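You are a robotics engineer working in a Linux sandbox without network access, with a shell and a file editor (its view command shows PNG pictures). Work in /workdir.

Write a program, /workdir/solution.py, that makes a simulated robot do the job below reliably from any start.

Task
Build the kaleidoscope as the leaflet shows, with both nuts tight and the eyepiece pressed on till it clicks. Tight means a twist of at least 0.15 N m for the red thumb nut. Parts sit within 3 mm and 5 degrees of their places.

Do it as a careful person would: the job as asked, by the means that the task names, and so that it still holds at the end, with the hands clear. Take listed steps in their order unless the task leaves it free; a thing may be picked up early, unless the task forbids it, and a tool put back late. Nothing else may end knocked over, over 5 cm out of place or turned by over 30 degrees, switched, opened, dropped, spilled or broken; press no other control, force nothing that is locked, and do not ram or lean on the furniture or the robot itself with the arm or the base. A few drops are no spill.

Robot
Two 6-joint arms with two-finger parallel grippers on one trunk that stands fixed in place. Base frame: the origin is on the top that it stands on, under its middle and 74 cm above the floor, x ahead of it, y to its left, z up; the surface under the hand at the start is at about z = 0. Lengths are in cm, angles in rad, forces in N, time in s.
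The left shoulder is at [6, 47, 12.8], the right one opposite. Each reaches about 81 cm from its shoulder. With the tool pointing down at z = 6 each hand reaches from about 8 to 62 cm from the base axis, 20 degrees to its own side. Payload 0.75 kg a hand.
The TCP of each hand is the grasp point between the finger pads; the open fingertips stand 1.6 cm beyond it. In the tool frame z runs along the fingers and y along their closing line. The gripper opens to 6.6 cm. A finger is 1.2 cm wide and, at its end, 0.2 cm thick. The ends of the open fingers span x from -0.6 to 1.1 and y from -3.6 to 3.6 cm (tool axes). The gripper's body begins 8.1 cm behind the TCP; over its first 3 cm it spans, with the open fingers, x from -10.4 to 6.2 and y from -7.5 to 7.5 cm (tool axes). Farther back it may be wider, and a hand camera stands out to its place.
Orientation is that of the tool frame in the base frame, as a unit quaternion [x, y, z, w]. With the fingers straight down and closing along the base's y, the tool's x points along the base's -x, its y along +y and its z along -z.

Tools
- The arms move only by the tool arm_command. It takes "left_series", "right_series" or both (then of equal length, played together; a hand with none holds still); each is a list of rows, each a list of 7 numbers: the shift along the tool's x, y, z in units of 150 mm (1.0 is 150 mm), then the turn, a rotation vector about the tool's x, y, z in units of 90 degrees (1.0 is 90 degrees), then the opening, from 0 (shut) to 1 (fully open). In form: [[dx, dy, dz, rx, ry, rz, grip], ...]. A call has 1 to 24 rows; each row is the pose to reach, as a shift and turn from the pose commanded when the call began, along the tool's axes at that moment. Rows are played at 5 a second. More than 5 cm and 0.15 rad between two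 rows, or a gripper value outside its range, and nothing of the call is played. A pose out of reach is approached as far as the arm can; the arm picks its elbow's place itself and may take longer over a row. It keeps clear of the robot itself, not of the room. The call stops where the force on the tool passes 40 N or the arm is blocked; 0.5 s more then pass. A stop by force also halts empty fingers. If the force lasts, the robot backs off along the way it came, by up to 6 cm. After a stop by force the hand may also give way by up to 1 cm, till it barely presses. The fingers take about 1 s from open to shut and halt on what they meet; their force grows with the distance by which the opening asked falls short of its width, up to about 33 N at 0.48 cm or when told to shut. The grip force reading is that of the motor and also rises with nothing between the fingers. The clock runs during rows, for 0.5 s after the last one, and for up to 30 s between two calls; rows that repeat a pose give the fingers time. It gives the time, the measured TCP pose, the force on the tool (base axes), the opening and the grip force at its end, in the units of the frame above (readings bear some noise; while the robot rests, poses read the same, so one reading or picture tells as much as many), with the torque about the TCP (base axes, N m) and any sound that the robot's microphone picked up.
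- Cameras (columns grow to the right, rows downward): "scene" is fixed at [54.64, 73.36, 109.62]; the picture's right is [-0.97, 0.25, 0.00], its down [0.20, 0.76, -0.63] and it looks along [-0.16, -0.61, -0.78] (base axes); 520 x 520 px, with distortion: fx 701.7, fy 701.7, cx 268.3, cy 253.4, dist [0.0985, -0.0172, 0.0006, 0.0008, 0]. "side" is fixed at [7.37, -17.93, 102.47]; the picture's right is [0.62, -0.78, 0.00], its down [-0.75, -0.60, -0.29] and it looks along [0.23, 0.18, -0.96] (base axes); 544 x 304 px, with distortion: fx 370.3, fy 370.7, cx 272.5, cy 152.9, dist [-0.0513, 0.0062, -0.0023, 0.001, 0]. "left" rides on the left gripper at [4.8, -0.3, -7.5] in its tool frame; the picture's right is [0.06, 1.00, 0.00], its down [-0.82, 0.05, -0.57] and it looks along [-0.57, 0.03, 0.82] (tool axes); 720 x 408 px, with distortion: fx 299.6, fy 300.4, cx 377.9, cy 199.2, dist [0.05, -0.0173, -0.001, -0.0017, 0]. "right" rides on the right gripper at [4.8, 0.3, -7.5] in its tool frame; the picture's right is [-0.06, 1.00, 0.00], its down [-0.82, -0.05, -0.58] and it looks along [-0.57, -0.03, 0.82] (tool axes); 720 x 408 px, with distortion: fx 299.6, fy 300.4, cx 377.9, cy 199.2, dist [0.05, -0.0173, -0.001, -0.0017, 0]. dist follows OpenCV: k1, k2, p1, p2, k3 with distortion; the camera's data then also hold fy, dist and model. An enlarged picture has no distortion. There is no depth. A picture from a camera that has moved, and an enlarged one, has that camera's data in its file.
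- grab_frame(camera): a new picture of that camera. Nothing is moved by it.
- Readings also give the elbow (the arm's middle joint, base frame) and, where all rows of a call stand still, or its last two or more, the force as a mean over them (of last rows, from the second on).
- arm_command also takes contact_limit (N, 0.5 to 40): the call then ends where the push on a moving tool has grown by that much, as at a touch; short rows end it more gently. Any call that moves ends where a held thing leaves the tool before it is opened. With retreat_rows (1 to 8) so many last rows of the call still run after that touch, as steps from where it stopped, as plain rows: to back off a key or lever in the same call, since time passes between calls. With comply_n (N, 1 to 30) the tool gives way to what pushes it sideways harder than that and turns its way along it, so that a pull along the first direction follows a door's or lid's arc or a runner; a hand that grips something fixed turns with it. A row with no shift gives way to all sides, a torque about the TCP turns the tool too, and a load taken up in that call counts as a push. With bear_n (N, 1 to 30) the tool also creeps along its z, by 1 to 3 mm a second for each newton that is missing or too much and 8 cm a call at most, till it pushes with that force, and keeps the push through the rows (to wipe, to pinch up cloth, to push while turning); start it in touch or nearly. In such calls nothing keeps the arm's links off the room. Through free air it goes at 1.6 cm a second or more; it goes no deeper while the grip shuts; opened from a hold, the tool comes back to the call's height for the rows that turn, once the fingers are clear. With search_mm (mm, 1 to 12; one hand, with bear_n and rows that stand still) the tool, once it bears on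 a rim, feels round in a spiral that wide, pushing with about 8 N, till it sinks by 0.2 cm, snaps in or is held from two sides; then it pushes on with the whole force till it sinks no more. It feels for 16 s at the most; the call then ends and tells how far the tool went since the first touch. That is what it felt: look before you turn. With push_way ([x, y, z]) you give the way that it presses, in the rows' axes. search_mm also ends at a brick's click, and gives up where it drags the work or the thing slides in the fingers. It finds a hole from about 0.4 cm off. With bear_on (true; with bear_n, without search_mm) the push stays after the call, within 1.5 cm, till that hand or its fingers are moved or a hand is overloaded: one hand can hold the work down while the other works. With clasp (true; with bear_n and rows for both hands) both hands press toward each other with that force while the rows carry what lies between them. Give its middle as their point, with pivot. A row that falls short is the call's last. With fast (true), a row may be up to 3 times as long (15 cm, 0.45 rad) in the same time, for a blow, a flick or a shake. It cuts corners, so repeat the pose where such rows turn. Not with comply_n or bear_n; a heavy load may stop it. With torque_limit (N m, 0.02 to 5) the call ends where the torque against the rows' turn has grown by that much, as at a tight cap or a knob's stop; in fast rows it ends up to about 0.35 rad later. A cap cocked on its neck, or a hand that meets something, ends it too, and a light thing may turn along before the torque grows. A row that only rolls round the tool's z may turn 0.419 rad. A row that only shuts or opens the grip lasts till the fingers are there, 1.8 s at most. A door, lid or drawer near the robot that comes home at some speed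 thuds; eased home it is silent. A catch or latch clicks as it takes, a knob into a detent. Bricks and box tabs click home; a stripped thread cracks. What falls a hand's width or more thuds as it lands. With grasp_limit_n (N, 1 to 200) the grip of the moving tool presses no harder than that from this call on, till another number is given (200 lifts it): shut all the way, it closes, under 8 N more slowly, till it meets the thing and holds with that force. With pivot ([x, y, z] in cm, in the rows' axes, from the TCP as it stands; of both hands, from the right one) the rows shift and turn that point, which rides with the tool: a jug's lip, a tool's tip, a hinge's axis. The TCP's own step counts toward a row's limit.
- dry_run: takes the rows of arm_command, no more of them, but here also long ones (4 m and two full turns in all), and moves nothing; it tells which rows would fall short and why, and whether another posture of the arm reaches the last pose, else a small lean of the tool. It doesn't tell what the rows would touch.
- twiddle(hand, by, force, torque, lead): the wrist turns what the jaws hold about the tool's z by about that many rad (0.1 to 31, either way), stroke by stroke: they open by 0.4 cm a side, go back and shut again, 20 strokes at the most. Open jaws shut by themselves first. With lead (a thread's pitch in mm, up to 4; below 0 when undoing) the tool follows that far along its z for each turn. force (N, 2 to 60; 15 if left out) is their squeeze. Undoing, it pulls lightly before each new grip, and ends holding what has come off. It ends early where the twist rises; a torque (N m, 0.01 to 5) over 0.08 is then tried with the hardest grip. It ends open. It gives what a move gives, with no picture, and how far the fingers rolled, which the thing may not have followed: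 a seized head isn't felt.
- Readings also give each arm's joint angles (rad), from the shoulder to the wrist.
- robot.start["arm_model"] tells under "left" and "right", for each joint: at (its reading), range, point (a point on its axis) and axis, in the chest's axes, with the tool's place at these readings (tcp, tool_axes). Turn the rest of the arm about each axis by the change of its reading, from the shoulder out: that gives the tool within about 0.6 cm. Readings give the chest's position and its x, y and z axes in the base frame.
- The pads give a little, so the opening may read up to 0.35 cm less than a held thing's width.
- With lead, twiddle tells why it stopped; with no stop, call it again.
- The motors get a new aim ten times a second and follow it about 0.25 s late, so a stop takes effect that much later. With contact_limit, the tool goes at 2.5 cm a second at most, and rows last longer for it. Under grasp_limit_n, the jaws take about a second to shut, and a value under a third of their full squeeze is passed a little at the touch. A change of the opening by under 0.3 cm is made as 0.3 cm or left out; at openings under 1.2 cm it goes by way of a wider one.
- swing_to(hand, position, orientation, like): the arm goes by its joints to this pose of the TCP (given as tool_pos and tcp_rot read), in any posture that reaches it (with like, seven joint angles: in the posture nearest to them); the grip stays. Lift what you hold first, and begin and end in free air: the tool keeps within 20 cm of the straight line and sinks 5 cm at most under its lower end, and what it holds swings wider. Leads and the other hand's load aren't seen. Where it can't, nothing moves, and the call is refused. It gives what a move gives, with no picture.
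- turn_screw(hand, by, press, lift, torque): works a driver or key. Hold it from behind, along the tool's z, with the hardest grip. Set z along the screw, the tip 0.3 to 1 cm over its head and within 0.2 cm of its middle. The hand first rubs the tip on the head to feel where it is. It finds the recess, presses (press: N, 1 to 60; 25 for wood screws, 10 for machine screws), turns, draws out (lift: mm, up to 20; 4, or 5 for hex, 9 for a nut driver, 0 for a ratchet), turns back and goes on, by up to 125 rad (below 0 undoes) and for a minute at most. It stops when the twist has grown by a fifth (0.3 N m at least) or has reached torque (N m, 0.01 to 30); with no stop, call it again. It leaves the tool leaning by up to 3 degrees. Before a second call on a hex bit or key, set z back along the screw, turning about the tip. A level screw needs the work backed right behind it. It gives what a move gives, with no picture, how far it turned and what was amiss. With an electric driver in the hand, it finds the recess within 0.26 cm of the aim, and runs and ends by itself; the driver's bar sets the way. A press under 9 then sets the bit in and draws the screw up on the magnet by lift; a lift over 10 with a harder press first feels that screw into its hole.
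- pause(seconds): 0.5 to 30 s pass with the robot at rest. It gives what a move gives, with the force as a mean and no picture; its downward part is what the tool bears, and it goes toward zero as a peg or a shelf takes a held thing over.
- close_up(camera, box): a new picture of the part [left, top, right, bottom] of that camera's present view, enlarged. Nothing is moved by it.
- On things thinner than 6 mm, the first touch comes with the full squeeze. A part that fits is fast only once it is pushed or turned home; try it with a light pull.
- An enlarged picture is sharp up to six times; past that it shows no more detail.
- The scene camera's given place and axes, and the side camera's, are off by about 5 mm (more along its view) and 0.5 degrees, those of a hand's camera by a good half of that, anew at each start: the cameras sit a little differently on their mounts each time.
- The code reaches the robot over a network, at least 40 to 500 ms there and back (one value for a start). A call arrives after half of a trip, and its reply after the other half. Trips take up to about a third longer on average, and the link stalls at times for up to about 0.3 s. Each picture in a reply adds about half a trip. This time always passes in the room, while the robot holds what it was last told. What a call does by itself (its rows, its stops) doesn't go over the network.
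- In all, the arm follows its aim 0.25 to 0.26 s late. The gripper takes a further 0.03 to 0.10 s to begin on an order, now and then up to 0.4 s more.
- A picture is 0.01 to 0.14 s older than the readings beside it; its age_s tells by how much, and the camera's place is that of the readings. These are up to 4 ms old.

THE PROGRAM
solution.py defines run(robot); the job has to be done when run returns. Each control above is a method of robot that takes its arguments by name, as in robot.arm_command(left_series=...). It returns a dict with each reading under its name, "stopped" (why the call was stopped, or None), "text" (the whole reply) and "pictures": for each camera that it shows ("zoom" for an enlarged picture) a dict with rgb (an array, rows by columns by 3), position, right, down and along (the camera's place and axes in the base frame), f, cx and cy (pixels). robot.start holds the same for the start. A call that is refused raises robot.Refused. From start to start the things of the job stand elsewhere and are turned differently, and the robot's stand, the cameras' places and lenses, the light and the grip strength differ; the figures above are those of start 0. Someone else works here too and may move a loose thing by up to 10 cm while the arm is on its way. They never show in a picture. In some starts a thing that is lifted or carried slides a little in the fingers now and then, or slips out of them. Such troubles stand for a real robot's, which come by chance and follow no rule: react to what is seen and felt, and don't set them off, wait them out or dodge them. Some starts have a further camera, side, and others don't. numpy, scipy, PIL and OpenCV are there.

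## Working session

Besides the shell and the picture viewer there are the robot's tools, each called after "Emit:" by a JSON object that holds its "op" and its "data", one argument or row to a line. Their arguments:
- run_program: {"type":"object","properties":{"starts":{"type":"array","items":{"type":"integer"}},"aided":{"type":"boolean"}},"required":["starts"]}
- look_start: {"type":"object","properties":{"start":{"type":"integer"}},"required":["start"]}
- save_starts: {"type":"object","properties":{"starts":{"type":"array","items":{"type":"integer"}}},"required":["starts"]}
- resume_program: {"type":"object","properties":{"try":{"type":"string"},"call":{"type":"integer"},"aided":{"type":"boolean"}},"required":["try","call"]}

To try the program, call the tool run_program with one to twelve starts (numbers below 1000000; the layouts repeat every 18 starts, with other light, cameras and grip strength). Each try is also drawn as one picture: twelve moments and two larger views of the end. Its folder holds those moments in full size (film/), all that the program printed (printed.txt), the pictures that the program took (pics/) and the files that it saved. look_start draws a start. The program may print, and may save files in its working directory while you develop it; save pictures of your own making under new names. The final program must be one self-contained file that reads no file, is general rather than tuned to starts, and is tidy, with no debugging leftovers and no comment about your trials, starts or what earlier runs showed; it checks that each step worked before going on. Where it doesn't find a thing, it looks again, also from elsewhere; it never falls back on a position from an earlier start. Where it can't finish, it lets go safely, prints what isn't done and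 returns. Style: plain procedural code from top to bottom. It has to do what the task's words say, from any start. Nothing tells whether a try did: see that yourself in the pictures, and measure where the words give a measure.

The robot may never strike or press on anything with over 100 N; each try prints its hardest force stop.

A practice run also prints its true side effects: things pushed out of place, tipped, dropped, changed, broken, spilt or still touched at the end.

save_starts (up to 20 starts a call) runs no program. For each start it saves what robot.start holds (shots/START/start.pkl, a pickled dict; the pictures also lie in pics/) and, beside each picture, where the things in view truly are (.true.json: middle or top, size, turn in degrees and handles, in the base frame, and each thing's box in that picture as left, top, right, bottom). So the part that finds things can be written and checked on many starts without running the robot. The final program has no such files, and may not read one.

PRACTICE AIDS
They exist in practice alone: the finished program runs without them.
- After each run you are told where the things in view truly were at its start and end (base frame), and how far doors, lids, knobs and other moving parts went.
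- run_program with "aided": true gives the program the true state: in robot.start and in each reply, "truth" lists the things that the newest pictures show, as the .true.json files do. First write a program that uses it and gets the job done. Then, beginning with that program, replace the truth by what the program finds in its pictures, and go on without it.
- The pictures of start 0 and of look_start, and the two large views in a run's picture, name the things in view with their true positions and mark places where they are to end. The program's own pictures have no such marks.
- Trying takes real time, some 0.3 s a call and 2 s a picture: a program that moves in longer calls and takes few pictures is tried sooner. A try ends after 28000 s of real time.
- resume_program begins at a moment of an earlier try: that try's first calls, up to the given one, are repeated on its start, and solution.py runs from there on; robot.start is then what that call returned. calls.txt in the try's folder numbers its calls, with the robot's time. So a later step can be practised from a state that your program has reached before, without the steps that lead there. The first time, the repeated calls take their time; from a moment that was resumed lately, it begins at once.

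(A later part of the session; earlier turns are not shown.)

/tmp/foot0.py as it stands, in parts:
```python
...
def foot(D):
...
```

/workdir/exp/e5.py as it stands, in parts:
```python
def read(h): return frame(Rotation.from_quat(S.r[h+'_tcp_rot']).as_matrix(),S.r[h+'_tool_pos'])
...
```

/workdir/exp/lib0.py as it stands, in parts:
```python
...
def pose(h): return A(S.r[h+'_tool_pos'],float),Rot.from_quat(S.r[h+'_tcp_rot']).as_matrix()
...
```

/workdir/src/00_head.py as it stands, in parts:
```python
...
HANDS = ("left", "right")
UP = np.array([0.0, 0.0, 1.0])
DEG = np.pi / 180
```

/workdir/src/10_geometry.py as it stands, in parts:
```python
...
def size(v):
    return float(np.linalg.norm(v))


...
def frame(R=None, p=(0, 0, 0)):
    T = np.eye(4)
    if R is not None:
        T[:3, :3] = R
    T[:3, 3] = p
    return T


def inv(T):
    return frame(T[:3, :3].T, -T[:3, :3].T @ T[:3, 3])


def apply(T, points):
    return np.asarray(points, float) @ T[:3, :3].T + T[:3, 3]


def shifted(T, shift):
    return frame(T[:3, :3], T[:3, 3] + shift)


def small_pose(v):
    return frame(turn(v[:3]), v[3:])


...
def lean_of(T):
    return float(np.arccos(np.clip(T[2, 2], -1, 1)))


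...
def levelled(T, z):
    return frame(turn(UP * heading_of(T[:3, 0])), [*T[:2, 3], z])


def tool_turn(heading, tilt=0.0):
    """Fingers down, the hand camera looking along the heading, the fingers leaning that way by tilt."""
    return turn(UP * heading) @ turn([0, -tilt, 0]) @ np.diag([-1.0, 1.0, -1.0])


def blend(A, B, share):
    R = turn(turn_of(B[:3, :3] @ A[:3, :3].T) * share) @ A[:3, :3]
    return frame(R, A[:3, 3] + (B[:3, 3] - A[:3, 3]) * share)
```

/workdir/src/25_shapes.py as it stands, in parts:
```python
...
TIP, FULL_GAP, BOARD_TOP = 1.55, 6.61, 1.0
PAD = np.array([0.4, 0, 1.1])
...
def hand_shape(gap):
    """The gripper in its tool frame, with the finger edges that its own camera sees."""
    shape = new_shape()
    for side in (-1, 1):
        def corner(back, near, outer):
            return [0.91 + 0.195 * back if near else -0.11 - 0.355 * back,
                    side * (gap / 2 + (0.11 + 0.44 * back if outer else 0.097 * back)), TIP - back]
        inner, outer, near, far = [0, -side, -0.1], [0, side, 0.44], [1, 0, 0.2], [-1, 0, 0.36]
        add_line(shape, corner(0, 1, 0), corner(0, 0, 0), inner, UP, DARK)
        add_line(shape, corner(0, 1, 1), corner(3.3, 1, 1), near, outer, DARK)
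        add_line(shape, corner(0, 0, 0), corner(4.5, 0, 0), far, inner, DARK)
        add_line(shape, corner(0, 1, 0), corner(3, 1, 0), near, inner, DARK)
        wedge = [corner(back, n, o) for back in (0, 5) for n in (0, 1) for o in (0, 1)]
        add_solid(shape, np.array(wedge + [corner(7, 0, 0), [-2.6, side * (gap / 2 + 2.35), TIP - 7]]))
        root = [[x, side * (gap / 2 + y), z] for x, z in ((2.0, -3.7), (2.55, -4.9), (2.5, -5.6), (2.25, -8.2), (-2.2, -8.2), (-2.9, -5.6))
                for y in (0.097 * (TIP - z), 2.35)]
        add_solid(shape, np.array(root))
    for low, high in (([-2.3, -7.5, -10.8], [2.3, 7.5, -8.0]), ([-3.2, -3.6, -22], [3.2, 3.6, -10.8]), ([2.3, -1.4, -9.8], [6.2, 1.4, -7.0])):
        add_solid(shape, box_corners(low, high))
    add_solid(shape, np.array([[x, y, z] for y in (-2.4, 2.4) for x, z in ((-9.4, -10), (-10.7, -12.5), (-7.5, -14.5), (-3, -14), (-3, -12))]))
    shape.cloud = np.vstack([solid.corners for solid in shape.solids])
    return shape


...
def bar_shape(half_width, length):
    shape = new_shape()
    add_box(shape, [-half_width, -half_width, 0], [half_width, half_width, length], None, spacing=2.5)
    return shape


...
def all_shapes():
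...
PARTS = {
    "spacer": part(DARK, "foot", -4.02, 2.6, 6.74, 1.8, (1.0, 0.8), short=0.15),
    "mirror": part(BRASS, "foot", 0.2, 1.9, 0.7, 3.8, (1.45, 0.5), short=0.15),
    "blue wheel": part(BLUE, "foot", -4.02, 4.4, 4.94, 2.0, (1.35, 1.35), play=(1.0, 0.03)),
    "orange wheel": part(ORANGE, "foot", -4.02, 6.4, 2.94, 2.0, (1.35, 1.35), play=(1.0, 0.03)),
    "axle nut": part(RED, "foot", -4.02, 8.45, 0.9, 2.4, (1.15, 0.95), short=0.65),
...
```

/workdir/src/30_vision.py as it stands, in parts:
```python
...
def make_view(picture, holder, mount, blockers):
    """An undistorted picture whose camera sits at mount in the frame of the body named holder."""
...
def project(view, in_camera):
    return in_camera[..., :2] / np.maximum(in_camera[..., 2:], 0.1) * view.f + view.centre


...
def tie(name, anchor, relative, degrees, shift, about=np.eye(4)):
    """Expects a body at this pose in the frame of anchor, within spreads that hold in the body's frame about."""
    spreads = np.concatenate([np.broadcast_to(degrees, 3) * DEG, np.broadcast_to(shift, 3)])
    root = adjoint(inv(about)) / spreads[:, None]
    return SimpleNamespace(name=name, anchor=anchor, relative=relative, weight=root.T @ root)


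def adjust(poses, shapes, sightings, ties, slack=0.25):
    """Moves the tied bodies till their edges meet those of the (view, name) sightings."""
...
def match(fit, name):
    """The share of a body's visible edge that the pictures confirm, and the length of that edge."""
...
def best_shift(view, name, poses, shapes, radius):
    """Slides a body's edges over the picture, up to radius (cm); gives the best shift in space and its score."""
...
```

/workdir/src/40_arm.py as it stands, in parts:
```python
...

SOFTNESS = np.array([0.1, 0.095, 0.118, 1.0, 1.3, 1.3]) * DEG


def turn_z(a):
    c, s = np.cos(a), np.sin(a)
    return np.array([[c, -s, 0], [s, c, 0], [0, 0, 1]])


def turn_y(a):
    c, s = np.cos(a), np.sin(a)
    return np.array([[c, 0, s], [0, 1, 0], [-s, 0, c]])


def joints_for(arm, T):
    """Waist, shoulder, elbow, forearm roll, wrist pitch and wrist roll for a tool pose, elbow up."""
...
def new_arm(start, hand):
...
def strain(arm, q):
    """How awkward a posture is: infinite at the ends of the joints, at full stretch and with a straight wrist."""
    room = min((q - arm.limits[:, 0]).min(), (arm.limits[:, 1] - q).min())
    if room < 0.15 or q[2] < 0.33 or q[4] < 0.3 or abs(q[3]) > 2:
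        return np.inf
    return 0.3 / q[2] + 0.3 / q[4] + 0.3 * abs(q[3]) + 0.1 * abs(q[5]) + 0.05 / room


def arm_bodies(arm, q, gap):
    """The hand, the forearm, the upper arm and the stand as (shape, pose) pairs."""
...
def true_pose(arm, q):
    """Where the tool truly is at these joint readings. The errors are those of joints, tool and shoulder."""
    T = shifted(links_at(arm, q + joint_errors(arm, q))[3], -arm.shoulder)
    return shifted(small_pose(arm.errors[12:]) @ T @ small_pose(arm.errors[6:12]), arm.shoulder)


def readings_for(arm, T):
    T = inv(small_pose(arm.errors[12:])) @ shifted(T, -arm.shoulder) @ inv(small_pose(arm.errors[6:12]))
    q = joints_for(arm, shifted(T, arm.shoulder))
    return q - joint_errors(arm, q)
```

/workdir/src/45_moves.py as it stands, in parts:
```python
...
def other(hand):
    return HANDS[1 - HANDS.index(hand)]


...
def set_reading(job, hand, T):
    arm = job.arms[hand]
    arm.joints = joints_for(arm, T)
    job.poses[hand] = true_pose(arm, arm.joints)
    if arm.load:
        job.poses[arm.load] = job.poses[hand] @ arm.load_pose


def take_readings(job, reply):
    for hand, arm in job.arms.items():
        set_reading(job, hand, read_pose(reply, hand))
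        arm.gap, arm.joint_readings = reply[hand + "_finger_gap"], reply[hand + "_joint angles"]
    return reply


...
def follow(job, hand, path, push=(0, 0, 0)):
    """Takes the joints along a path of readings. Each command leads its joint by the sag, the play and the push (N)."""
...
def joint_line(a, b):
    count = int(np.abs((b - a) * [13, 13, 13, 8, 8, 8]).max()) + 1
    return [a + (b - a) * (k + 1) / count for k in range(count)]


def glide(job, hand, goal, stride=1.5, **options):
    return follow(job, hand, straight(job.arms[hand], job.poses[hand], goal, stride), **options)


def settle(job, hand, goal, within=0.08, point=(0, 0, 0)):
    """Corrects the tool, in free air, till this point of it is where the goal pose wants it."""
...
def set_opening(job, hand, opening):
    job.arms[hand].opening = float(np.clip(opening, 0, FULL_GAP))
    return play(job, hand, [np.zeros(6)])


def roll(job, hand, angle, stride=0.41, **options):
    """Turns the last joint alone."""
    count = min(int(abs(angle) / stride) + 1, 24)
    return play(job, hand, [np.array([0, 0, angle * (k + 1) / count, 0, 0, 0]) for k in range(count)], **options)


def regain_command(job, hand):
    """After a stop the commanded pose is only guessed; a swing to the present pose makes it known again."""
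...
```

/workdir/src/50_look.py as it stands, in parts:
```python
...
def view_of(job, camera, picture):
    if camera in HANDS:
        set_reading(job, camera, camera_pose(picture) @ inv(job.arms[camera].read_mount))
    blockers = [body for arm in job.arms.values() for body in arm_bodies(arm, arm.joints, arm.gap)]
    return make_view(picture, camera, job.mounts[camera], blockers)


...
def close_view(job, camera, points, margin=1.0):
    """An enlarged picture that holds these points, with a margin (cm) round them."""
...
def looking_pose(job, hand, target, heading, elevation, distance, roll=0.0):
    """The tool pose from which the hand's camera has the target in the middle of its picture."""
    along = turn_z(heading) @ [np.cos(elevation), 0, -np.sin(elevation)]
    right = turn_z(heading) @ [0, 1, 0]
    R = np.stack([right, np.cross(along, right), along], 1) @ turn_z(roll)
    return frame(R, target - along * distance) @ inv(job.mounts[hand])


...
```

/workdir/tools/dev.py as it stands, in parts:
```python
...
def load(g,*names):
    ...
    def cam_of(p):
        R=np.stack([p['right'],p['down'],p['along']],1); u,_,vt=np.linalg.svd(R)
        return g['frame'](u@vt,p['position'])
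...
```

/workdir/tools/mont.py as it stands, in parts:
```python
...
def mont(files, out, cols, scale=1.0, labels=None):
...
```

```bash
cd /workdir; ./py - <<'EOF'
s=open('src/25_shapes.py').read()
s=s.replace('''    shape.cloud = np.vstack([solid.corners for solid in shape.solids])
''','''    shape.cloud = np.vstack([((solid.corners + solid.corners[:, None]) / 2)[np.triu_indices(len(solid.corners))] for solid in shape.solids])
''')
open('src/25_shapes.py','w').write(s)
EOF
cat > src/60_plan.py <<'EOF'


# ---------------------------------------------------------------- keeping clear of things

LIFT = 3.5
BACK = frame(None, [0, 0, -4.0])


def points_of(job, name):
    return apply(job.poses[name], job.shapes[name].cloud)


def ground_at(job, points, margin=0.0):
    on_board = (np.abs(apply(inv(job.poses["board"]), points)[..., :2]) < np.array([25, 30]) + margin).all(-1)
    return np.maximum(np.where(on_board, BOARD_TOP, 0.0), job.lowest)


def obstacles(job, hand, name=None, pose=None):
    """Points on all that this hand has to keep clear of, with the part called name at the given pose."""
    poses = {**job.poses, name: pose}
    arm, neighbour = job.arms[hand], job.arms[other(hand)]
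    bodies = [(job.shapes[n], poses[n]) for n in poses if n in job.shapes and (n != arm.load or n == name)]
    bodies += arm_bodies(neighbour, neighbour.joints, neighbour.gap) + arm_bodies(arm, arm.joints, arm.gap)[3:] + [TRUNK]
    return cKDTree(np.vstack([apply(T, shape.cloud) for shape, T in bodies] + [job.clutter]))


def clearances(job, tree, shape, T, enough):
    """How far each solid of a body is from the obstacles and the ground, up to enough."""
    rooms, back = [], inv(T)
    for solid in shape.solids:
        middle, room = apply(T, solid.middle), enough
        if middle[2] - solid.radius - enough < max(BOARD_TOP, job.lowest):
            corners = apply(T, solid.corners)
            room = min(room, (corners[:, 2] - ground_at(job, corners, 0.4)).min())
        near = tree.query_ball_point(middle, solid.radius + enough, return_sorted=False)
        if near:
            room = min(room, (apply(back, tree.data[near]) @ solid.planes[:, :3].T + solid.planes[:, 3]).max(1).min())
        rooms.append(room)
    return np.array(rooms)


def room_at(job, hand, tree, q, enough):
    arm = job.arms[hand]
    T = true_pose(arm, q)
    room = clearances(job, tree, hand_shape(round(max(arm.gap, arm.opening), 1)), T, enough).min()
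    return min(room, clearances(job, tree, job.shapes[arm.load], T @ arm.load_pose, enough).min()) if arm.load else room


def raised(arm, T, height):
    q = readings_for(arm, shifted(T, UP * height))
    return q + max(0.25 - q[2], 0) * np.array([0, -0.5, 1, 0, -0.5, 0])


def travel(job, hand, goal, margin=1.6):
    """Goes to a pose by the lowest free way. Tells whether it got there with all that it held."""
    arm = job.arms[hand]
    regain_command(job, hand)
    tree, first, last = obstacles(job, hand), arm.joints, readings_for(arm, goal)
    rises = sorted(product((0, 3, 7, 12, 18), (0, 3, 7, 12, 18), (0, 0.25, 0.6)), key=lambda r: r[0] + 0.8 * r[1] + 30 * r[2])
    for wanted, (rise, descent, arch) in product((margin, margin / 2.5), rises):
        a, b = raised(arm, job.poses[hand], rise), raised(arm, goal, descent)
        if rise * (np.abs(a - first).max() > 1.2) or descent * (np.abs(b - last).max() > 1.2):
            continue
        top = (a + b) / 2 - [0, arch, 0, 0, 0, 0]
        across = joint_line(a, top) + joint_line(top, b) if arch else joint_line(a, b)
        up = joint_line(first, a) + [a] if rise else []
        down = [b] + joint_line(b, last) if descent else []
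        legs = ((across[::-1] + [a], wanted), (up, room_at(job, hand, tree, first, wanted) - 0.3),
                (down, room_at(job, hand, tree, last, wanted) - 0.3))
        if all(room_at(job, hand, tree, q, wanted) >= needed for leg, needed in legs for q in leg):
            return not follow(job, hand, up + across + down)["stopped"]
    return False


# ---------------------------------------------------------------- choosing grips

def grips(name):
    """The tool poses in a part's frame from which it can be held, by the side they come from and their lean."""
    leans = range(-45, 46, 15) if "wheel" in name or name == "arm" else range(-150, 151, 15)
    result = {}
    for side, lean in product((0, 180) if name == "arm" else (0,), leans):
        R = tool_turn(side * DEG, lean * DEG)
        result[side, lean] = frame(R, UP * PARTS[name].holds[abs(lean) > 90] - R @ PAD)
    return result


def opening_for(name):
    return min(round(PARTS[name].width + 1.7, 1), FULL_GAP)


def ways_to_hold(job, name, pose, rise):
    """For each hand and grip that can hold a part at this pose: the cost and the spin about the part's axis that is best."""
    ways, shape = {}, hand_shape(opening_for(name))
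    spins = [0.0] if name == "arm" else np.arange(24) * 15 * DEG
    for hand, arm in job.arms.items():
        tree = obstacles(job, hand, name, pose)
        for key, grip in grips(name).items():
            options = []
            for spin in spins:
                T = pose @ frame(turn_z(spin)) @ grip
                if T[2, 2] < 0.05 and apply(T, [[6.2, 0, -7], [-9.4, 0, -10]])[:, 2].min() > 0.5 and abs(T[2, 1]) < 0.6:
                    stations = [T, T @ BACK, shifted(T, UP * rise)]
                    postures = [joints_for(arm, S) for S in stations]
                    if np.ptp(postures, axis=0).max() < 1:
                        options.append((max(strain(arm, q) for q in postures) + 2 * abs(T[2, 1]), spin, stations))
            best = (np.inf, 0.0)
            for cost, spin, stations in sorted(options, key=lambda option: option[0]):
                if cost >= best[0] - 0.3:
                    break
                rooms = np.full(len(shape.solids), 1.5)
                for S in stations + [blend(stations[0], stations[2], share) for share in (0.25, 0.6)]:
                    if rooms.min() > 0.15:
                        rooms = np.minimum(rooms, clearances(job, tree, shape, S, 1.5))
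                if rooms.min() > 0.15:
                    crowding = np.maximum(1 / rooms - [1.6 if k in (0, 2) else 0.67 for k in range(len(rooms))], 0)
                    best = min(best, (cost + crowding @ [0.25 if k in (0, 2) else 1 for k in range(len(rooms))], spin))
            if best[0] < np.inf:
                ways[hand, key] = best
    return ways


def best_move(name, picks, stops):
    """The cheapest way to take a part in one grip from where it is to one of the stops."""
    moves = [SimpleNamespace(cost=picks[way][0] + stop.ways[way][0] + abs(way[1][1]) / 60 + stop.to_go, hand=way[0], place=stop.place,
                             grip=frame(turn_z(picks[way][1])) @ grips(name)[way[1]], spin=stop.ways[way][1] - picks[way][1])
             for stop in stops for way in picks if way in stop.ways]
    return min(moves, key=lambda move: move.cost, default=None)


def free_spots(job, name, count):
    """Level places for a part, clear of all else and handy for both arms."""
    grid = np.array(list(product(np.arange(10, 50, 2.0), np.arange(-30, 31, 2.0), [0.0])))
    radius = np.linalg.norm(job.shapes[name].cloud[:, :2], axis=1).max()
    radius = max(radius, job.shapes[name].cloud[:, 2].max() / 2) + 1.5
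    grid[:, 2] = ground_at(job, grid, radius)
    grid = grid[grid[:, 2] == ground_at(job, grid, -radius)]
    things = np.vstack([points_of(job, n) for n in job.poses if n in job.shapes and n != name] + [job.clutter, apply(TRUNK[1], TRUNK[0].cloud)])
    room = cKDTree(things[things[:, 2] < 14, :2]).query(grid[:, :2])[0] - radius
    farthest = np.max([np.linalg.norm((grid - arm.shoulder)[:, :2], axis=1) for arm in job.arms.values()], axis=0)
    merit = np.where(room > 0, np.minimum(room, 6) - 0.4 * np.maximum(farthest - 54, 0), -np.inf)
    spots = []
    while len(spots) < count and merit.max() > -np.inf:
        spots.append(grid[merit.argmax()])
        merit[np.linalg.norm(grid - spots[-1], axis=1) < 10] = -np.inf
    return spots


def lying_poses(job, name, spot):
    cloud = job.shapes[name].cloud
    middle = spot + UP * np.linalg.norm(cloud[:, :2], axis=1).max()
    return [frame(turn_z(heading) @ turn_y(np.pi / 2), middle) @ frame(None, -UP * cloud[:, 2].max() / 2)
            for heading in np.arange(8) * np.pi / 4]


def seat_of(job, name):
    return job.poses[PARTS[name].host] @ PARTS[name].seat


def plan_move(job, name):
    """The next move of a part: to its seat if one grip does that, else to a place from where it can be taken further."""
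    spec = PARTS[name]
    picks = ways_to_hold(job, name, job.poses[name], LIFT)
    puts = ways_to_hold(job, name, shifted(seat_of(job, name), UP * spec.short), spec.entry + 1.5)
    stops = [SimpleNamespace(place=None, ways=puts, to_go=0.0)]
    move = best_move(name, picks, stops)
    if not picks or not puts or (move and move.cost < 8):
        return move
    spots = free_spots(job, name, 5)
    rounds = [[frame(turn_z(heading), spot) for spot in spots for heading in ((0, 1.57, 3.14, 4.71) if name == "arm" else (0,))]]
    if "wheel" not in name and name != "arm":
        rounds += [lying_poses(job, name, spot) for spot in spots[:3]]
    for places in rounds:
        for place in places:
            ways = ways_to_hold(job, name, place, LIFT)
            onward = best_move(name, ways, stops)
            if onward:
                stops.append(SimpleNamespace(place=place, ways=ways, to_go=onward.cost + 1))
        move = best_move(name, picks, stops)
        if move:
            break
    return move
EOF
./py - <<'EOF'
s=open('/workdir/src/40_arm.py').read()
s=s.replace('''SOFTNESS = np.array([0.1, 0.095, 0.118, 1.0, 1.3, 1.3]) * DEG
''','''SOFTNESS = np.array([0.1, 0.095, 0.118, 1.0, 1.3, 1.3]) * DEG
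TRUNK = (bar_shape(4, 60), np.eye(4))
''')
open('/workdir/src/40_arm.py','w').write(s)
s=open('/workdir/src/50_look.py').read()
s=s.replace('''for body in arm_bodies(arm, arm.joints, arm.gap)]''','''for body in arm_bodies(arm, arm.joints, arm.gap)] + [TRUNK]''')
open('/workdir/src/50_look.py','w').write(s)
EOF
cat > src/70_work.py <<'EOF'


# ---------------------------------------------------------------- close looks

def carry_mounted(job):
    for name, seat in job.seats.items():
        job.poses[name] = job.poses[PARTS[name].host] @ seat


def tie_for(job, hand, name):
    """What is known of a body's pose: it is held, seated, the foot, or lies where it was last seen."""
    arm, T = job.arms[hand], job.poses[name]
    if name == arm.load:
        return tie(name, hand, arm.load_pose, [2, 6, 3], [0.3, 0.12, 0.3], inv(arm.load_pose) @ frame(None, PAD))
    if name == "foot":
        return tie(name, "base", levelled(T, BOARD_TOP), [0.25, 0.25, 2], [0.5, 0.5, 0.12])
    if name in job.seats:
        play = (2.5, [0.15, 0.15, 0.4]) if name == job.doubted else PARTS[name].play
        return tie(name, PARTS[name].host, job.seats[name], *play)
    middle = frame(T[:3, :3].T, UP * job.shapes[name].cloud[:, 2].max() / 2)
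    return tie(name, "base", T, [1, 1, 8], [0.8, 0.8, 0.12], middle)


def in_view(job, camera, point):
    x, y, z = apply(inv(job.poses[camera] @ job.mounts[camera]), point)
    return abs(x) < z and abs(y) < 0.6 * z


def sight(job, hand, names):
    """Fits these bodies to new pictures from both hands, as seen from this hand. Gives how well each of them matches."""
    arm, watcher = job.arms[hand], other(hand)
    for name in list(names):
        while name in job.seats and PARTS[name].host not in names:
            name = PARTS[name].host
            names = [name] + names
    points = np.vstack([points_of(job, name)[::9] for name in names])
    cameras = [hand] + [watcher] * bool("foot" in names and in_view(job, watcher, points.mean(0)))
    views = [close_view(job, camera, points) for camera in cameras]
    ties = [tie_for(job, hand, name) for name in names] + [tie(watcher, "base", job.poses[watcher], 0.2, 0.1)]
    poses = dict(job.poses)
    if names[0] != arm.load:
        shift = best_shift(views[-1], names[0], poses, job.shapes, 1.5)[0]
        along = (poses[cameras[-1]] @ views[-1].mount)[:3, 3] - poses[names[0]][:3, 3]
        shift -= along * shift[2] / max(along[2], 0.4 * size(along))
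        for name in [names[0]] + list(job.seats) * (names[0] == "foot"):
            poses[name] = shifted(poses[name], shift)
    fit = adjust(poses, job.shapes, [(view, name) for view in views for name in names], ties, 0.3)
    matches = {name: match(fit, name)[0] for name in names}
    for name in names:
        if matches[name] > SURE and name == arm.load:
            arm.load_pose = inv(job.poses[hand]) @ fit.poses[name]
        elif matches[name] > SURE and name in job.seats:
            job.seats[name] = inv(fit.poses[PARTS[name].host]) @ fit.poses[name]
        if matches[name] > SURE:
            job.poses[name] = fit.poses[name]
    carry_mounted(job)
    return matches


def stand_by(job, hand):
    """Takes a hand aside, to where its camera watches the foot."""
    heading = -80 * DEG if hand == "left" else 80 * DEG
    goal = looking_pose(job, hand, job.poses["foot"][:3, 3] + UP * 7, heading, 33 * DEG, 44)
    if size(goal[:3, 3] - job.poses[hand][:3, 3]) > 4 and not job.arms[hand].load:
        job.arms[hand].opening = FULL_GAP
        travel(job, hand, goal)


def lose(job, name):
    job.last_seen[name] = job.poses.pop(name)[:3, 3]
    job.seats.pop(name, None)
    for arm in job.arms.values():
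        if arm.load == name:
            arm.load = None


# ---------------------------------------------------------------- handling parts

def grips_it(job, hand, name):
    return abs(job.arms[hand].gap - PARTS[name].width + 0.12) < 0.4


def let_go(job, hand, more=1.3):
    arm = job.arms[hand]
    arm.load, arm.opening = None, min(arm.gap + more, FULL_GAP)
    follow(job, hand, [arm.joints])
    glide(job, hand, job.poses[hand] @ BACK)


def pick_up(job, name, move):
    """Takes a part and lifts it. If it isn't where it was seen, it is noted as moved or lost."""
    hand, arm = move.hand, job.arms[move.hand]
    arm.opening, planned = opening_for(name), job.poses[name] @ move.grip
    if not travel(job, hand, planned @ BACK):
        return False
    if sight(job, hand, [name])[name] <= SURE:
        lose(job, name)
        return False
    goal = job.poses[name] @ move.grip
    if size(goal[:3, 3] - planned[:3, 3]) > 0.8:
        return False
    if not glide(job, hand, goal)["stopped"] and settle(job, hand, goal, 0.12):
        set_opening(job, hand, 0)
    if grips_it(job, hand, name):
        arm.load, arm.load_pose = name, inv(job.poses[hand]) @ job.poses[name]
        glide(job, hand, shifted(job.poses[hand], UP * LIFT), 1.0)
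        if grips_it(job, hand, name):
            return True
    else:
        let_go(job, hand, max(opening_for(name) - arm.gap, 0))
    lose(job, name)
    return False


def put_down(job, hand, name, place):
    """Sets the held part down at a place on the table or the board."""
    arm = job.arms[hand]
    if travel(job, hand, shifted(place @ inv(arm.load_pose), UP * 2.5)) and grips_it(job, hand, name):
        sight(job, hand, [name])
        glide(job, hand, shifted(place @ inv(arm.load_pose), UP * 0.3))
        glide(job, hand, shifted(place @ inv(arm.load_pose), UP * -0.15), 0.8)
        job.poses[name] = shifted(job.poses[name], UP * (place[2, 3] - job.poses[name][2, 3]))
        let_go(job, hand)


def height_over_seat(job, name):
    return (inv(seat_of(job, name)) @ job.poses[name])[2, 3]


def lower_in(job, hand, name, goal):
    """Lowers the held part in short steps; where it catches on a rim, the hand feels for the way in."""
    spec, arm = PARTS[name], job.arms[hand]
    for height in list(np.arange(spec.entry - 0.6, spec.short + 0.1, -1.4)) + [spec.short - 0.2]:
        stopped = glide(job, hand, goal(height), 0.8)["stopped"]
        if not grips_it(job, hand, name):
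            return False
        if stopped or height_over_seat(job, name) > height + 0.42:
            play(job, hand, [np.zeros(6)], bear_n=8, search_mm=4, push_way=(arm.command[:3, :3].T @ -UP).tolist())
            break
    return grips_it(job, hand, name) and height_over_seat(job, name) < spec.short + 0.3


def insert(job, hand, name, spin):
    """Brings the held part over its seat and lowers it in."""
    spec, arm = PARTS[name], job.arms[hand]

    def goal(height):
        return seat_of(job, name) @ frame(turn_z(spin), UP * height) @ inv(arm.load_pose)

    for _ in range(4):
        planned = goal(spec.entry + 1.7)
        if strain(arm, joints_for(arm, planned)) == np.inf or not travel(job, hand, planned) or not grips_it(job, hand, name):
            return False
        matches = sight(job, hand, [spec.host, name])
        if matches["foot"] <= SURE and not find_foot_again(job):
            return False
        if min(matches.values()) <= SURE or size(goal(spec.entry + 1.7)[:3, 3] - planned[:3, 3]) > 1.2:
            continue
        glide(job, hand, goal(spec.entry + 0.35))
        settle(job, hand, goal(spec.entry + 0.35), point=arm.load_pose[:3, 3])
        if lower_in(job, hand, name, goal):
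            return True
        if not grips_it(job, hand, name):
            return False
        glide(job, hand, shifted(job.poses[hand], UP * (spec.entry + 1.7 - height_over_seat(job, name))), 0.8)
    return False


def is_seated(job, hand, name, height):
    """Looks whether a part stands straight in its seat, about this height over it."""
    job.doubted = name
    matches = sight(job, hand, [name])
    job.doubted = None
    off = inv(PARTS[name].seat) @ job.seats[name]
    return matches[name] > SURE and size(off[:2, 3]) < 0.25 and abs(off[2, 3] - height) < 0.25 and lean_of(off) < 4 * DEG


def screw_down(job, name):
    """Turns a nut that stands on its thread, stroke by stroke, till the twist shows that it is tight."""
    def goal(hand, height=0.0):
        arm, nut = job.arms[hand], apply(seat_of(job, name), UP * (height_over_seat(job, name) + height + 0.35 + TIP))
        q = readings_for(arm, frame(tool_turn(0), nut) @ small_pose(arm.errors[6:12]))
        return true_pose(arm, np.append(q[:5], -2.8))

    hand = min(HANDS, key=lambda h: size(job.poses[name][:3, 3] - job.arms[h].shoulder))
    arm = job.arms[hand]
    stand_by(job, other(hand))
    arm.opening = 3.6
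    if not travel(job, hand, goal(hand, 3)):
        return False
    for stroke in range(14):
        if min(sight(job, hand, [name]).values()) <= SURE:
            break
        glide(job, hand, goal(hand))
        settle(job, hand, goal(hand))
        set_opening(job, hand, 0)
        if not grips_it(job, hand, name):
            break
        if height_over_seat(job, name) > 0.5:
            follow(job, hand, [arm.joints], push=-UP * 4)
        reply = roll(job, hand, 2.8 - arm.joints[5], torque_limit=0.25)
        if reply["stopped"]:
            let_go(job, hand, 1.0)
            return is_seated(job, hand, name, 0.0)
        set_opening(job, hand, 3.3)
        roll(job, hand, -2.8 - arm.joints[5])
    let_go(job, hand, 1.0)
    return False
EOF
cat > /tmp/p1.py <<'EOF'
from dev import *
from lay import things
load(globals(),'00','10','20','25','30','40','45','50','60','70')
TRUE={'spacer':'black spacer','mirror':'round mirror','blue wheel':'blue glass wheel','orange wheel':'orange glass wheel','arm':'wooden arm','tube':'brass tube','prism':'mirror prism','axle nut':'red thumb nut','post nut':'red thumb nut','eyepiece':'black eyepiece'}
def fake(k):
    s=pickle.load(open(f'shots/{k}/start.pkl','rb')); th=things(k)
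    job=SimpleNamespace(arms={h:new_arm(s,h) for h in HANDS},poses={'base':np.eye(4)},shapes=all_shapes(),seats={},lowest=0,clutter=np.zeros((0,3)),mounts={})
    take_readings(job,s)
    g=lambda n:[t for t in th if n in t['name']]
    b=g('board')[0]; job.poses['board']=job.poses['leaflet']=frame(turn_z((b['yaw']+90)*DEG),[*b['centre'][:2],0]); f=g('foot')[0]; job.poses['foot']=frame(turn_z(f['yaw']*DEG),[*f['centre'][:2],1])
    for n,tn in TRUE.items():
        t=g(tn)[n=='post nut']; H=job.shapes[n].cloud[:,2].max()
        job.poses[n]=frame(turn_z(t['yaw']*DEG)@turn_y(t['tilt']*DEG),t['centre'])@frame(None,[0,0,-H/2])
    for h,arm in job.arms.items():
        job.mounts[h]=arm.read_mount; T=looking_pose(job,h,job.poses['foot'][:3,3]+UP*7,(-80 if h=='left' else 80)*DEG,33*DEG,44); set_reading(job,h,T)
    return job
if __name__=='__main__':
  for k in map(int,sys.argv[1:]):
    job=fake(k); o=[]; t0=time.time()
    for n in PARTS:
        s=n+':'
        for hop in range(4):
            m=plan_move(job,n)
            if m is None: s+=' NONE'; break
            s+=' %s%.0f(%.1f)%s'%(m.hand[0],np.arccos(-m.grip[2,2])/DEG,m.cost,'' if m.place is None else '>%d,%d/%d'%(*m.place[:2,3],lean_of(m.place)/DEG))
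            if m.place is None: break
            job.poses[n]=m.place
        job.poses[n]=seat_of(job,n); o.append(s)
    print(k,'%.0fs'%(time.time()-t0),'; '.join(o),flush=True)
EOF
./py /tmp/p1.py 0 1 2 3 4 5 6 7 8 > /tmp/o1 2>&1 & ./py /tmp/p1.py 9 10 11 12 13 14 15 16 17 > /tmp/o2 2>&1; wait; cat /tmp/o1 /tmp/o2
```

```text
0 3s spacer: l15(2.2); mirror: l15(2.5); blue wheel: l15(3.0); orange wheel: r0(1.8); axle nut: l90(11.5); arm: r15(3.8); post nut: r0(1.2); tube: r15(1.7); prism: r45(2.9); eyepiece: l30(2.6)
1 5s spacer: l0(1.9); mirror: r0(2.2); blue wheel: l0(2.5); orange wheel: r0(2.5); axle nut: r90(8.6)>14,-5/90 r75(3.1); arm: r0(1.9); post nut: l90(8.5)>14,-6/90 r60(2.8); tube: r15(1.7); prism: l45(2.8); eyepiece: l30(2.4)
2 3s spacer: l0(1.8); mirror: l15(2.6); blue wheel: l0(2.4); orange wheel: r0(2.6); axle nut: l15(1.7); arm: r0(2.2); post nut: l75(3.3); tube: r15(1.7); prism: l45(2.8); eyepiece: l30(2.2)
3 3s spacer: l15(2.5); mirror: l30(2.6); blue wheel: l15(3.3); orange wheel: r0(1.8); axle nut: r15(1.7); arm: NONE; post nut: NONE; tube: r0(1.5); prism: r30(2.4); eyepiece: l45(2.7)
4 3s spacer: l0(1.4); mirror: l0(1.7); blue wheel: l0(1.9); orange wheel: r15(3.4); axle nut: l90(5.3); arm: r0(2.8); post nut: l90(5.8); tube: r30(2.1); prism: l30(2.3); eyepiece: l15(1.8)
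5 3s spacer: l0(1.4); mirror: l0(1.6); blue wheel: l0(1.7); orange wheel: r15(3.1); axle nut: r15(2.4); arm: r0(2.3); post nut: r0(1.3); tube: r45(3.3); prism: l30(2.1); eyepiece: l15(1.7)
6 3s spacer: l0(1.4); mirror: l0(1.9); blue wheel: l0(1.9); orange wheel: r0(1.9); axle nut: r0(1.3); arm: r0(2.1); post nut: r0(1.4); tube: r0(1.6); prism: r30(2.1); eyepiece: l30(2.3)
7 3s spacer: l15(3.4); mirror: l0(4.2); blue wheel: r30(4.4); orange wheel: r0(1.7); axle nut: l30(2.3); arm: r0(2.4); post nut: l0(1.3); tube: r75(2.9); prism: r30(2.5); eyepiece: l30(2.1)
8 3s spacer: l30(2.9); mirror: r0(1.7); blue wheel: l15(3.2); orange wheel: r0(1.9); axle nut: l15(1.9); arm: r0(2.1); post nut: r0(1.1); tube: r75(3.1); prism: r30(2.3); eyepiece: l45(2.9)
9 4s spacer: NONE; mirror: l0(1.6); blue wheel: l0(1.8); orange wheel: r15(3.1); axle nut: r90(9.2); arm: r0(2.3); post nut: r15(2.7); tube: r15(1.8); prism: l30(2.1); eyepiece: l15(1.7)
10 3s spacer: l15(2.2); mirror: r15(3.3); blue wheel: l0(1.8); orange wheel: r0(2.1); axle nut: l0(1.4); arm: r0(2.1); post nut: r0(1.1); tube: r15(1.7); prism: l30(2.2); eyepiece: l15(1.7)
11 3s spacer: l0(1.2); mirror: l0(1.5); blue wheel: l0(1.7); orange wheel: r15(3.1); axle nut: l0(1.2); arm: r0(2.2); post nut: l15(1.9); tube: r15(1.7); prism: l30(2.1); eyepiece: l15(1.7)
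12 3s spacer: l0(1.2); mirror: r15(2.8); blue wheel: l0(1.8); orange wheel: r0(2.5); axle nut: l0(1.5); arm: r0(2.2); post nut: l30(2.5); tube: r15(1.7); prism: l30(2.2); eyepiece: l15(1.9)
13 3s spacer: l0(1.2); mirror: l15(2.8); blue wheel: l0(1.7); orange wheel: r15(3.2); axle nut: l0(1.5); arm: r0(2.3); post nut: r90(5.6); tube: r45(2.2); prism: l30(2.1); eyepiece: l15(1.6)
14 3s spacer: l15(2.0); mirror: l15(2.5); blue wheel: l15(3.0); orange wheel: r0(2.2); axle nut: r15(1.6); arm: r0(2.2); post nut: r0(1.1); tube: r15(1.7); prism: r30(2.6); eyepiece: l30(2.3)
15 4s spacer: l0(1.2); mirror: r15(2.8); blue wheel: l0(1.8); orange wheel: r15(3.1); axle nut: l15(1.7); arm: r0(2.6); post nut: r0(1.2); tube: r45(2.3); prism: l30(2.1); eyepiece: l15(1.7)
16 3s spacer: l0(1.6); mirror: l0(2.5); blue wheel: l0(1.9); orange wheel: r0(2.0); axle nut: r15(1.7); arm: r0(2.1); post nut: r0(1.4); tube: r0(1.6); prism: r30(2.1); eyepiece: l30(2.3)
17 3s spacer: l15(2.2); mirror: l0(2.1); blue wheel: l0(1.7); orange wheel: r15(3.1); axle nut: r15(1.8); arm: r0(2.3); post nut: r15(1.6); tube: r15(1.8); prism: l30(2.1); eyepiece: l15(1.6)
```

```bash
cd /workdir; cat > /tmp/p2.py <<'EOF'
import sys; sys.argv=['x']; exec(open('/tmp/p1.py').read())
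for k,n in ((3,'red'),(3,'arm'),(9,'spacer'),(9,'red'),(16,'red'),(1,'mirror'),(16,'round'),(12,'orange'),(0,'red'),(5,'tube')):
    for t in things(k):
        if n in t['name'] and 'prism' not in t['name']: print(k,t['name'],t['centre'],t['yaw'],t['tilt'],t['foot_top_z'])
job=fake(3)
print(ways_to_hold(job,'arm',job.poses['arm'],3.5)); print(ways_to_hold(job,'arm',seat_of(job,'arm'),2.7))
ims=[]
for k,c,p in ((3,'scene',[44,-34,2]),(3,'right',[44,-34,2]),(9,'scene',[15,28,1]),(9,'scene',[16,0,1]),(16,'scene',[16,-14,1]),(16,'scene',[17,18,1]),(1,'scene',[22,-5,1]),(0,'scene',[22,26,1])):
    s=pickle.load(open(f'shots/{k}/start.pkl','rb')); pic=s['pictures'][c]; v=make_view(pic,'base',cam_of(pic),[]); x,y=project(v,apply(inv(v.mount),p))
    ims.append(cv2.resize(cv2.getRectSubPix(np.clip(v.image,0,255).astype(np.uint8),(64,64) if c=='scene' else (110,110),(float(x),float(y))),(384,384),interpolation=cv2.INTER_CUBIC))
mont(ims,'/tmp/m.png',4)
EOF
./py /tmp/p2.py
```

```text
3 red thumb nut [27.1, 8.0, 1.9] -136.0 0 [1.0, 2.8]
3 red thumb nut [44.5, -34.2, 1.9] -148.0 0 [1.0, 2.8]
3 wooden arm [47.1, -18.3, 1.7] 92.0 0 [1.0, 2.4]
9 black spacer [15.3, 27.9, 0.9] 90.0 90 [-0.2, 2.0]
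9 red thumb nut [16.0, 1.7, 1.2] 91.0 90 [-0.5, 2.9]
9 red thumb nut [16.3, -3.3, 1.2] -112.0 27 [-0.4, 2.7]
16 red thumb nut [16.4, -14.0, 1.1] 15.0 21 [-0.2, 2.5]
16 red thumb nut [30.8, -19.4, 1.9] 154.0 0 [1.0, 2.8]
1 round mirror [21.7, -5.4, 1.7] -34.0 28 [-0.4, 3.7]
16 round mirror [16.9, 18.1, 1.7] 171.0 32 [-0.2, 3.7]
12 orange glass wheel [16.2, -23.6, 1.9] -116.0 9 [-0.3, 4.1]
0 red thumb nut [21.6, 26.3, 1.2] 90.0 90 [-0.5, 2.9]
0 red thumb nut [41.0, -21.6, 1.9] -37.0 0 [1.0, 2.8]
5 brass tube [32.2, -41.0, 2.0] 167.0 93 [-1.0, 5.0]
{}
{('left', (0, 45)): (np.float64(1.1135503938138602), 0.0), ('left', (180, -45)): (np.float64(1.244851792535858), 0.0), ('right', (0, -45)): (np.float64(1.0344639687931547), 0.0), ('right', (0, -30)): (np.float64(0.9269040433970078), 0.0), ('right', (0, -15)): (np.float64(0.8337607014954046), 0.0), ('right', (0, 0)): (np.float64(0.7850668970575447), 0.0), ('right', (0, 15)): (np.float64(0.9288755787744505), 0.0), ('right', (180, -15)): (np.float64(0.7631177611867179), 0.0), ('right', (180, 0)): (np.float64(0.6118167199334692), 0.0), ('right', (180, 15)): (np.float64(0.687560994022639), 0.0), ('right', (180, 30)): (np.float64(0.8475949125136463), 0.0), ('right', (180, 45)): (np.float64(1.0432409424349458), 0.0)}
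```

View /tmp/m.png

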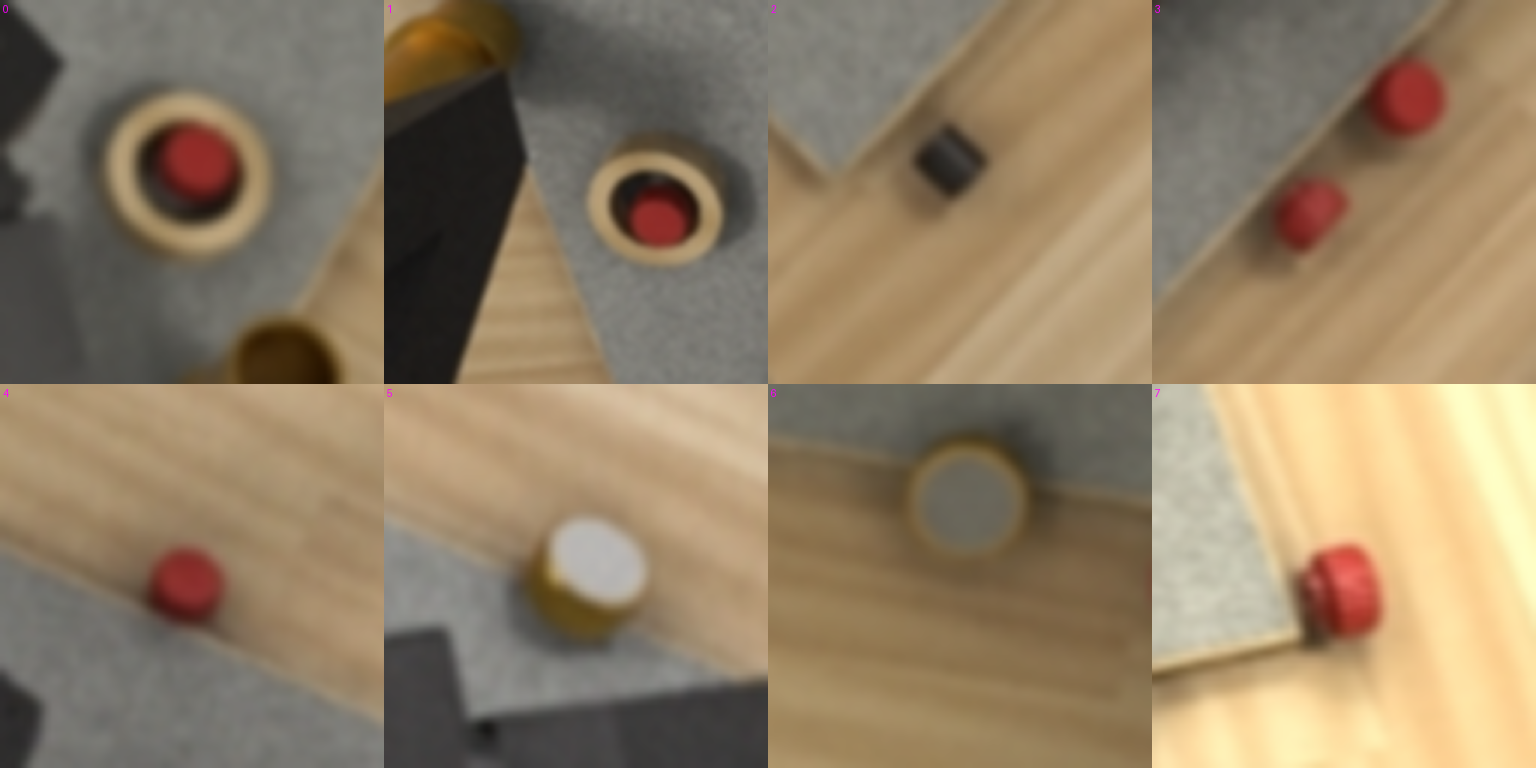

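```bash
cd /workdir; ./py - <<'EOF'
s=open('src/60_plan.py').read()
i=s.index('def grips(name)'); j=s.index('def free_spots')
s=s[:i]+'''def grips(name, awkward):
    """How a part can be held: the tool's pose in its frame, the width gripped, the spare openings and the least room allowed.

    The awkward grips, by the very top or from end to end, are for a part that lies in a tight place.
    """
    spec, result = PARTS[name], []
    leans = range(-45, 46, 15) if "wheel" in name or name == "arm" else range(-150, 151, 15)
    for side, lean in product((0, 180) if name == "arm" else (0,), leans):
        R = tool_turn(side * DEG, lean * DEG)
        T = frame(R, UP * spec.holds[abs(lean) > 90] - R @ PAD)
        result.append(SimpleNamespace(pose=T, width=spec.width, spares=(1.7, 0.8), least=0.15, cost=abs(lean) / 60))
        if awkward and lean % 90 == 0:
            back = 0.6 if "nut" in name and lean == 0 else 0.25
            result.append(SimpleNamespace(pose=T @ frame(None, -UP * back), width=spec.width, spares=(0.8, 0.35), least=-0.2, cost=4))
    if awkward and name in ("spacer", "mirror", "axle nut", "post nut"):
        for sign in (-1, 1):
            R = np.array([[0, 0, 1], [sign, 0, 0], [0, sign, 0]])
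            result.append(SimpleNamespace(pose=frame(R, UP * 0.9 - R @ PAD), width=1.85, spares=(1.7, 0.8), least=0.15, cost=2))
    return result


def crowding(job, tree, grip, opening, stations):
    """The cost of what is near the hand at these poses; the fingers may come nearer than the rest of it."""
    shape = hand_shape(opening)
    fingers = np.isin(np.arange(len(shape.solids)), (0, 2))
    rooms = np.full(len(fingers), 1.5)
    for T in stations:
        rooms = np.minimum(rooms, clearances(job, tree, shape, T, 1.5))
        if (rooms < np.where(fingers, grip.least, 0.25)).any():
            return np.inf
    return np.where(fingers, 0.25 * np.maximum(1 / (rooms + 0.15 - grip.least) - 1.6, 0), 1 / rooms.clip(0.2) - 1 / 1.5).sum()


def ways_to_hold(job, name, pose, rise, choice):
    """For each hand and grip that can hold a part at this pose: the best spin about the part's axis, opening and cost."""
    ways = {}
    for hand, arm in job.arms.items():
        tree = obstacles(job, hand, name, pose)
        for k, grip in enumerate(choice):
            options = []
            for spin in [0.0] if name == "arm" else np.arange(24) * 15 * DEG:
                T = pose @ frame(turn_z(spin)) @ grip.pose
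                if T[2, 2] < 0.05 and abs(T[2, 1]) < 0.6 and apply(T, [[6.2, 0, -7], [-9.4, 0, -10]])[:, 2].min() > 0.5:
                    stations = [T, T @ BACK, shifted(T, UP * rise)]
                    postures = [joints_for(arm, S) for S in stations]
                    if np.ptp(postures, axis=0).max() < 1:
                        cost = max(strain(arm, q) for q in postures) + 2 * abs(T[2, 1])
                        stations += [shifted(T, UP * rise * share) for share in (0.25, 0.6)]
                        options += [(cost + 0.7 * n, spin, spare, stations) for n, spare in enumerate(grip.spares)]
            best = np.inf
            for cost, spin, spare, stations in sorted(options, key=lambda option: option[0]):
                if cost < best - 0.2:
                    opening = min(round(grip.width + spare, 1), FULL_GAP)
                    cost += crowding(job, tree, grip, opening, stations)
                    if cost < best:
                        best, ways[hand, k] = cost, SimpleNamespace(cost=cost, spin=spin, opening=opening, grip=grip)
    return ways


def best_move(picks, stops):
    """The cheapest way to take a part in one grip from where it is to one of the stops."""
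    moves = [SimpleNamespace(cost=pick.cost + pick.grip.cost + stop.ways[key].cost + stop.to_go, hand=key[0], place=stop.place,
                             grip=frame(turn_z(pick.spin)) @ pick.grip.pose, spin=stop.ways[key].spin - pick.spin,
                             width=pick.grip.width, opening=pick.opening, release=stop.ways[key].opening)
             for stop in stops for key, pick in picks.items() if key in stop.ways]
    return min(moves, key=lambda move: move.cost, default=None)


'''+s[j:]
i=s.index('def plan_move')
s=s[:i]+'''def plan_move(job, name, awkward=False):
    """The next move of a part: to its seat if one grip does that, else to a place from where it can be taken further."""
    spec, choice = PARTS[name], grips(name, awkward)
    picks = ways_to_hold(job, name, job.poses[name], LIFT, choice)
    puts = ways_to_hold(job, name, shifted(seat_of(job, name), UP * spec.short), spec.entry + 1.5, choice)
    stops = [SimpleNamespace(place=None, ways=puts, to_go=0.0)]
    move = best_move(picks, stops)
    if picks and puts and (not move or move.cost > 6):
        spots = free_spots(job, name, 5)
        rounds = [[frame(turn_z(k * np.pi / 2), spot) for spot in spots for k in range(4 if name == "arm" else 1)]]
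        if "wheel" not in name and name != "arm":
            rounds += [lying_poses(job, name, spot) for spot in spots[:3]]
        for places in rounds:
            for place in places:
                ways = ways_to_hold(job, name, place, LIFT, choice)
                onward = best_move(ways, stops)
                if onward:
                    stops.append(SimpleNamespace(place=place, ways=ways, to_go=onward.cost + 1))
            move = best_move(picks, stops)
            if move and move.cost < 10:
                break
    return move if move or awkward else plan_move(job, name, True)
'''
open('src/60_plan.py','w').write(s)
s=open('src/70_work.py').read()
s=s.replace('''def grips_it(job, hand, name):
    return abs(job.arms[hand].gap - PARTS[name].width + 0.12) < 0.4


def let_go(job, hand, more=1.3):
    arm = job.arms[hand]
    arm.load, arm.opening = None, min(arm.gap + more, FULL_GAP)
''','''def grips_it(job, hand):
    arm = job.arms[hand]
    return abs(arm.gap - arm.load_width + 0.12) < 0.4


def let_go(job, hand, opening):
    arm = job.arms[hand]
    arm.load, arm.opening = None, opening
''')
s=s.replace('grips_it(job, hand, name)','grips_it(job, hand)')
s=s.replace('arm.opening, planned = opening_for(name), job.poses[name] @ move.grip','arm.opening, arm.load_width, planned = move.opening, move.width, job.poses[name] @ move.grip')
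s=s.replace('let_go(job, hand, max(opening_for(name) - arm.gap, 0))','let_go(job, hand, move.opening)')
s=s.replace('''def put_down(job, hand, name, place):
    """Sets the held part down at a place on the table or the board."""
    arm = job.arms[hand]
''','''def put_down(job, hand, name, place, opening):
    """Sets the held part down at a place on the table or the board."""
    arm = job.arms[hand]
''').replace('''        let_go(job, hand)
''','''        let_go(job, hand, opening)
''').replace('let_go(job, hand, 1.0)','let_go(job, hand, 3.4)').replace('    arm.opening = 3.6\n','    arm.opening, arm.load_width = 3.6, PARTS[name].width\n')
open('src/70_work.py','w').write(s)
s=open('/tmp/p1.py').read().replace("np.arccos(-m.grip[2,2])/DEG,m.cost,","np.arccos(np.clip(-m.grip[2,2],-1,1))/DEG,m.cost,")
open('/tmp/p1.py','w').write(s)
EOF
./py /tmp/p1.py 0 1 3 4 > /tmp/o1 2>&1 & ./py /tmp/p1.py 7 9 13 16 > /tmp/o2 2>&1; wait; cat /tmp/o1 /tmp/o2
```

```text
0 5s spacer: l15(2.2); mirror: l15(2.5); blue wheel: l15(3.0); orange wheel: r0(1.8); axle nut: l90(8.6)>14,-6/90 r60(2.9); arm: r15(3.8); post nut: r0(1.2); tube: r15(1.7); prism: r45(2.9); eyepiece: l30(2.6)
1 4s spacer: l0(1.9); mirror: r0(2.2); blue wheel: l0(2.5); orange wheel: r0(2.5); axle nut: r75(4.3); arm: r0(1.9); post nut: l90(8.5)>14,-6/90 r60(2.8); tube: r15(1.8); prism: l45(2.8); eyepiece: l30(2.4)
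3 4s spacer: l15(2.5); mirror: l30(2.6); blue wheel: l15(3.3); orange wheel: r0(1.8); axle nut: r15(1.7); arm: r0(3.0); post nut: r0(5.5); tube: r0(1.5); prism: r30(2.1); eyepiece: l45(2.6)
4 4s spacer: l0(1.4); mirror: l0(1.7); blue wheel: l0(1.9); orange wheel: r15(3.4); axle nut: r45(4.3); arm: r0(2.8); post nut: l90(5.8); tube: r30(2.1); prism: l30(2.3); eyepiece: l15(1.8)
7 4s spacer: l15(3.4); mirror: l0(4.2); blue wheel: r30(4.4); orange wheel: r0(1.7); axle nut: l30(2.3); arm: r0(2.4); post nut: l0(1.3); tube: r75(2.9); prism: r30(2.5); eyepiece: l30(2.1)
9 5s spacer: l60(7.4); mirror: l0(1.6); blue wheel: l0(1.8); orange wheel: r15(3.1); axle nut: r90(9.3); arm: r0(2.3); post nut: r15(2.7); tube: r15(1.8); prism: l30(2.1); eyepiece: l15(1.7)
13 4s spacer: l0(1.2); mirror: l15(2.8); blue wheel: l0(1.7); orange wheel: r15(3.2); axle nut: l0(1.5); arm: r0(2.3); post nut: r90(5.7); tube: r45(2.2); prism: l30(2.1); eyepiece: l15(1.6)
16 4s spacer: l0(1.6); mirror: l0(2.5); blue wheel: l0(1.9); orange wheel: r0(2.0); axle nut: r15(1.7); arm: r0(2.1); post nut: r0(1.4); tube: r0(1.6); prism: r30(2.1); eyepiece: l30(2.3)
```

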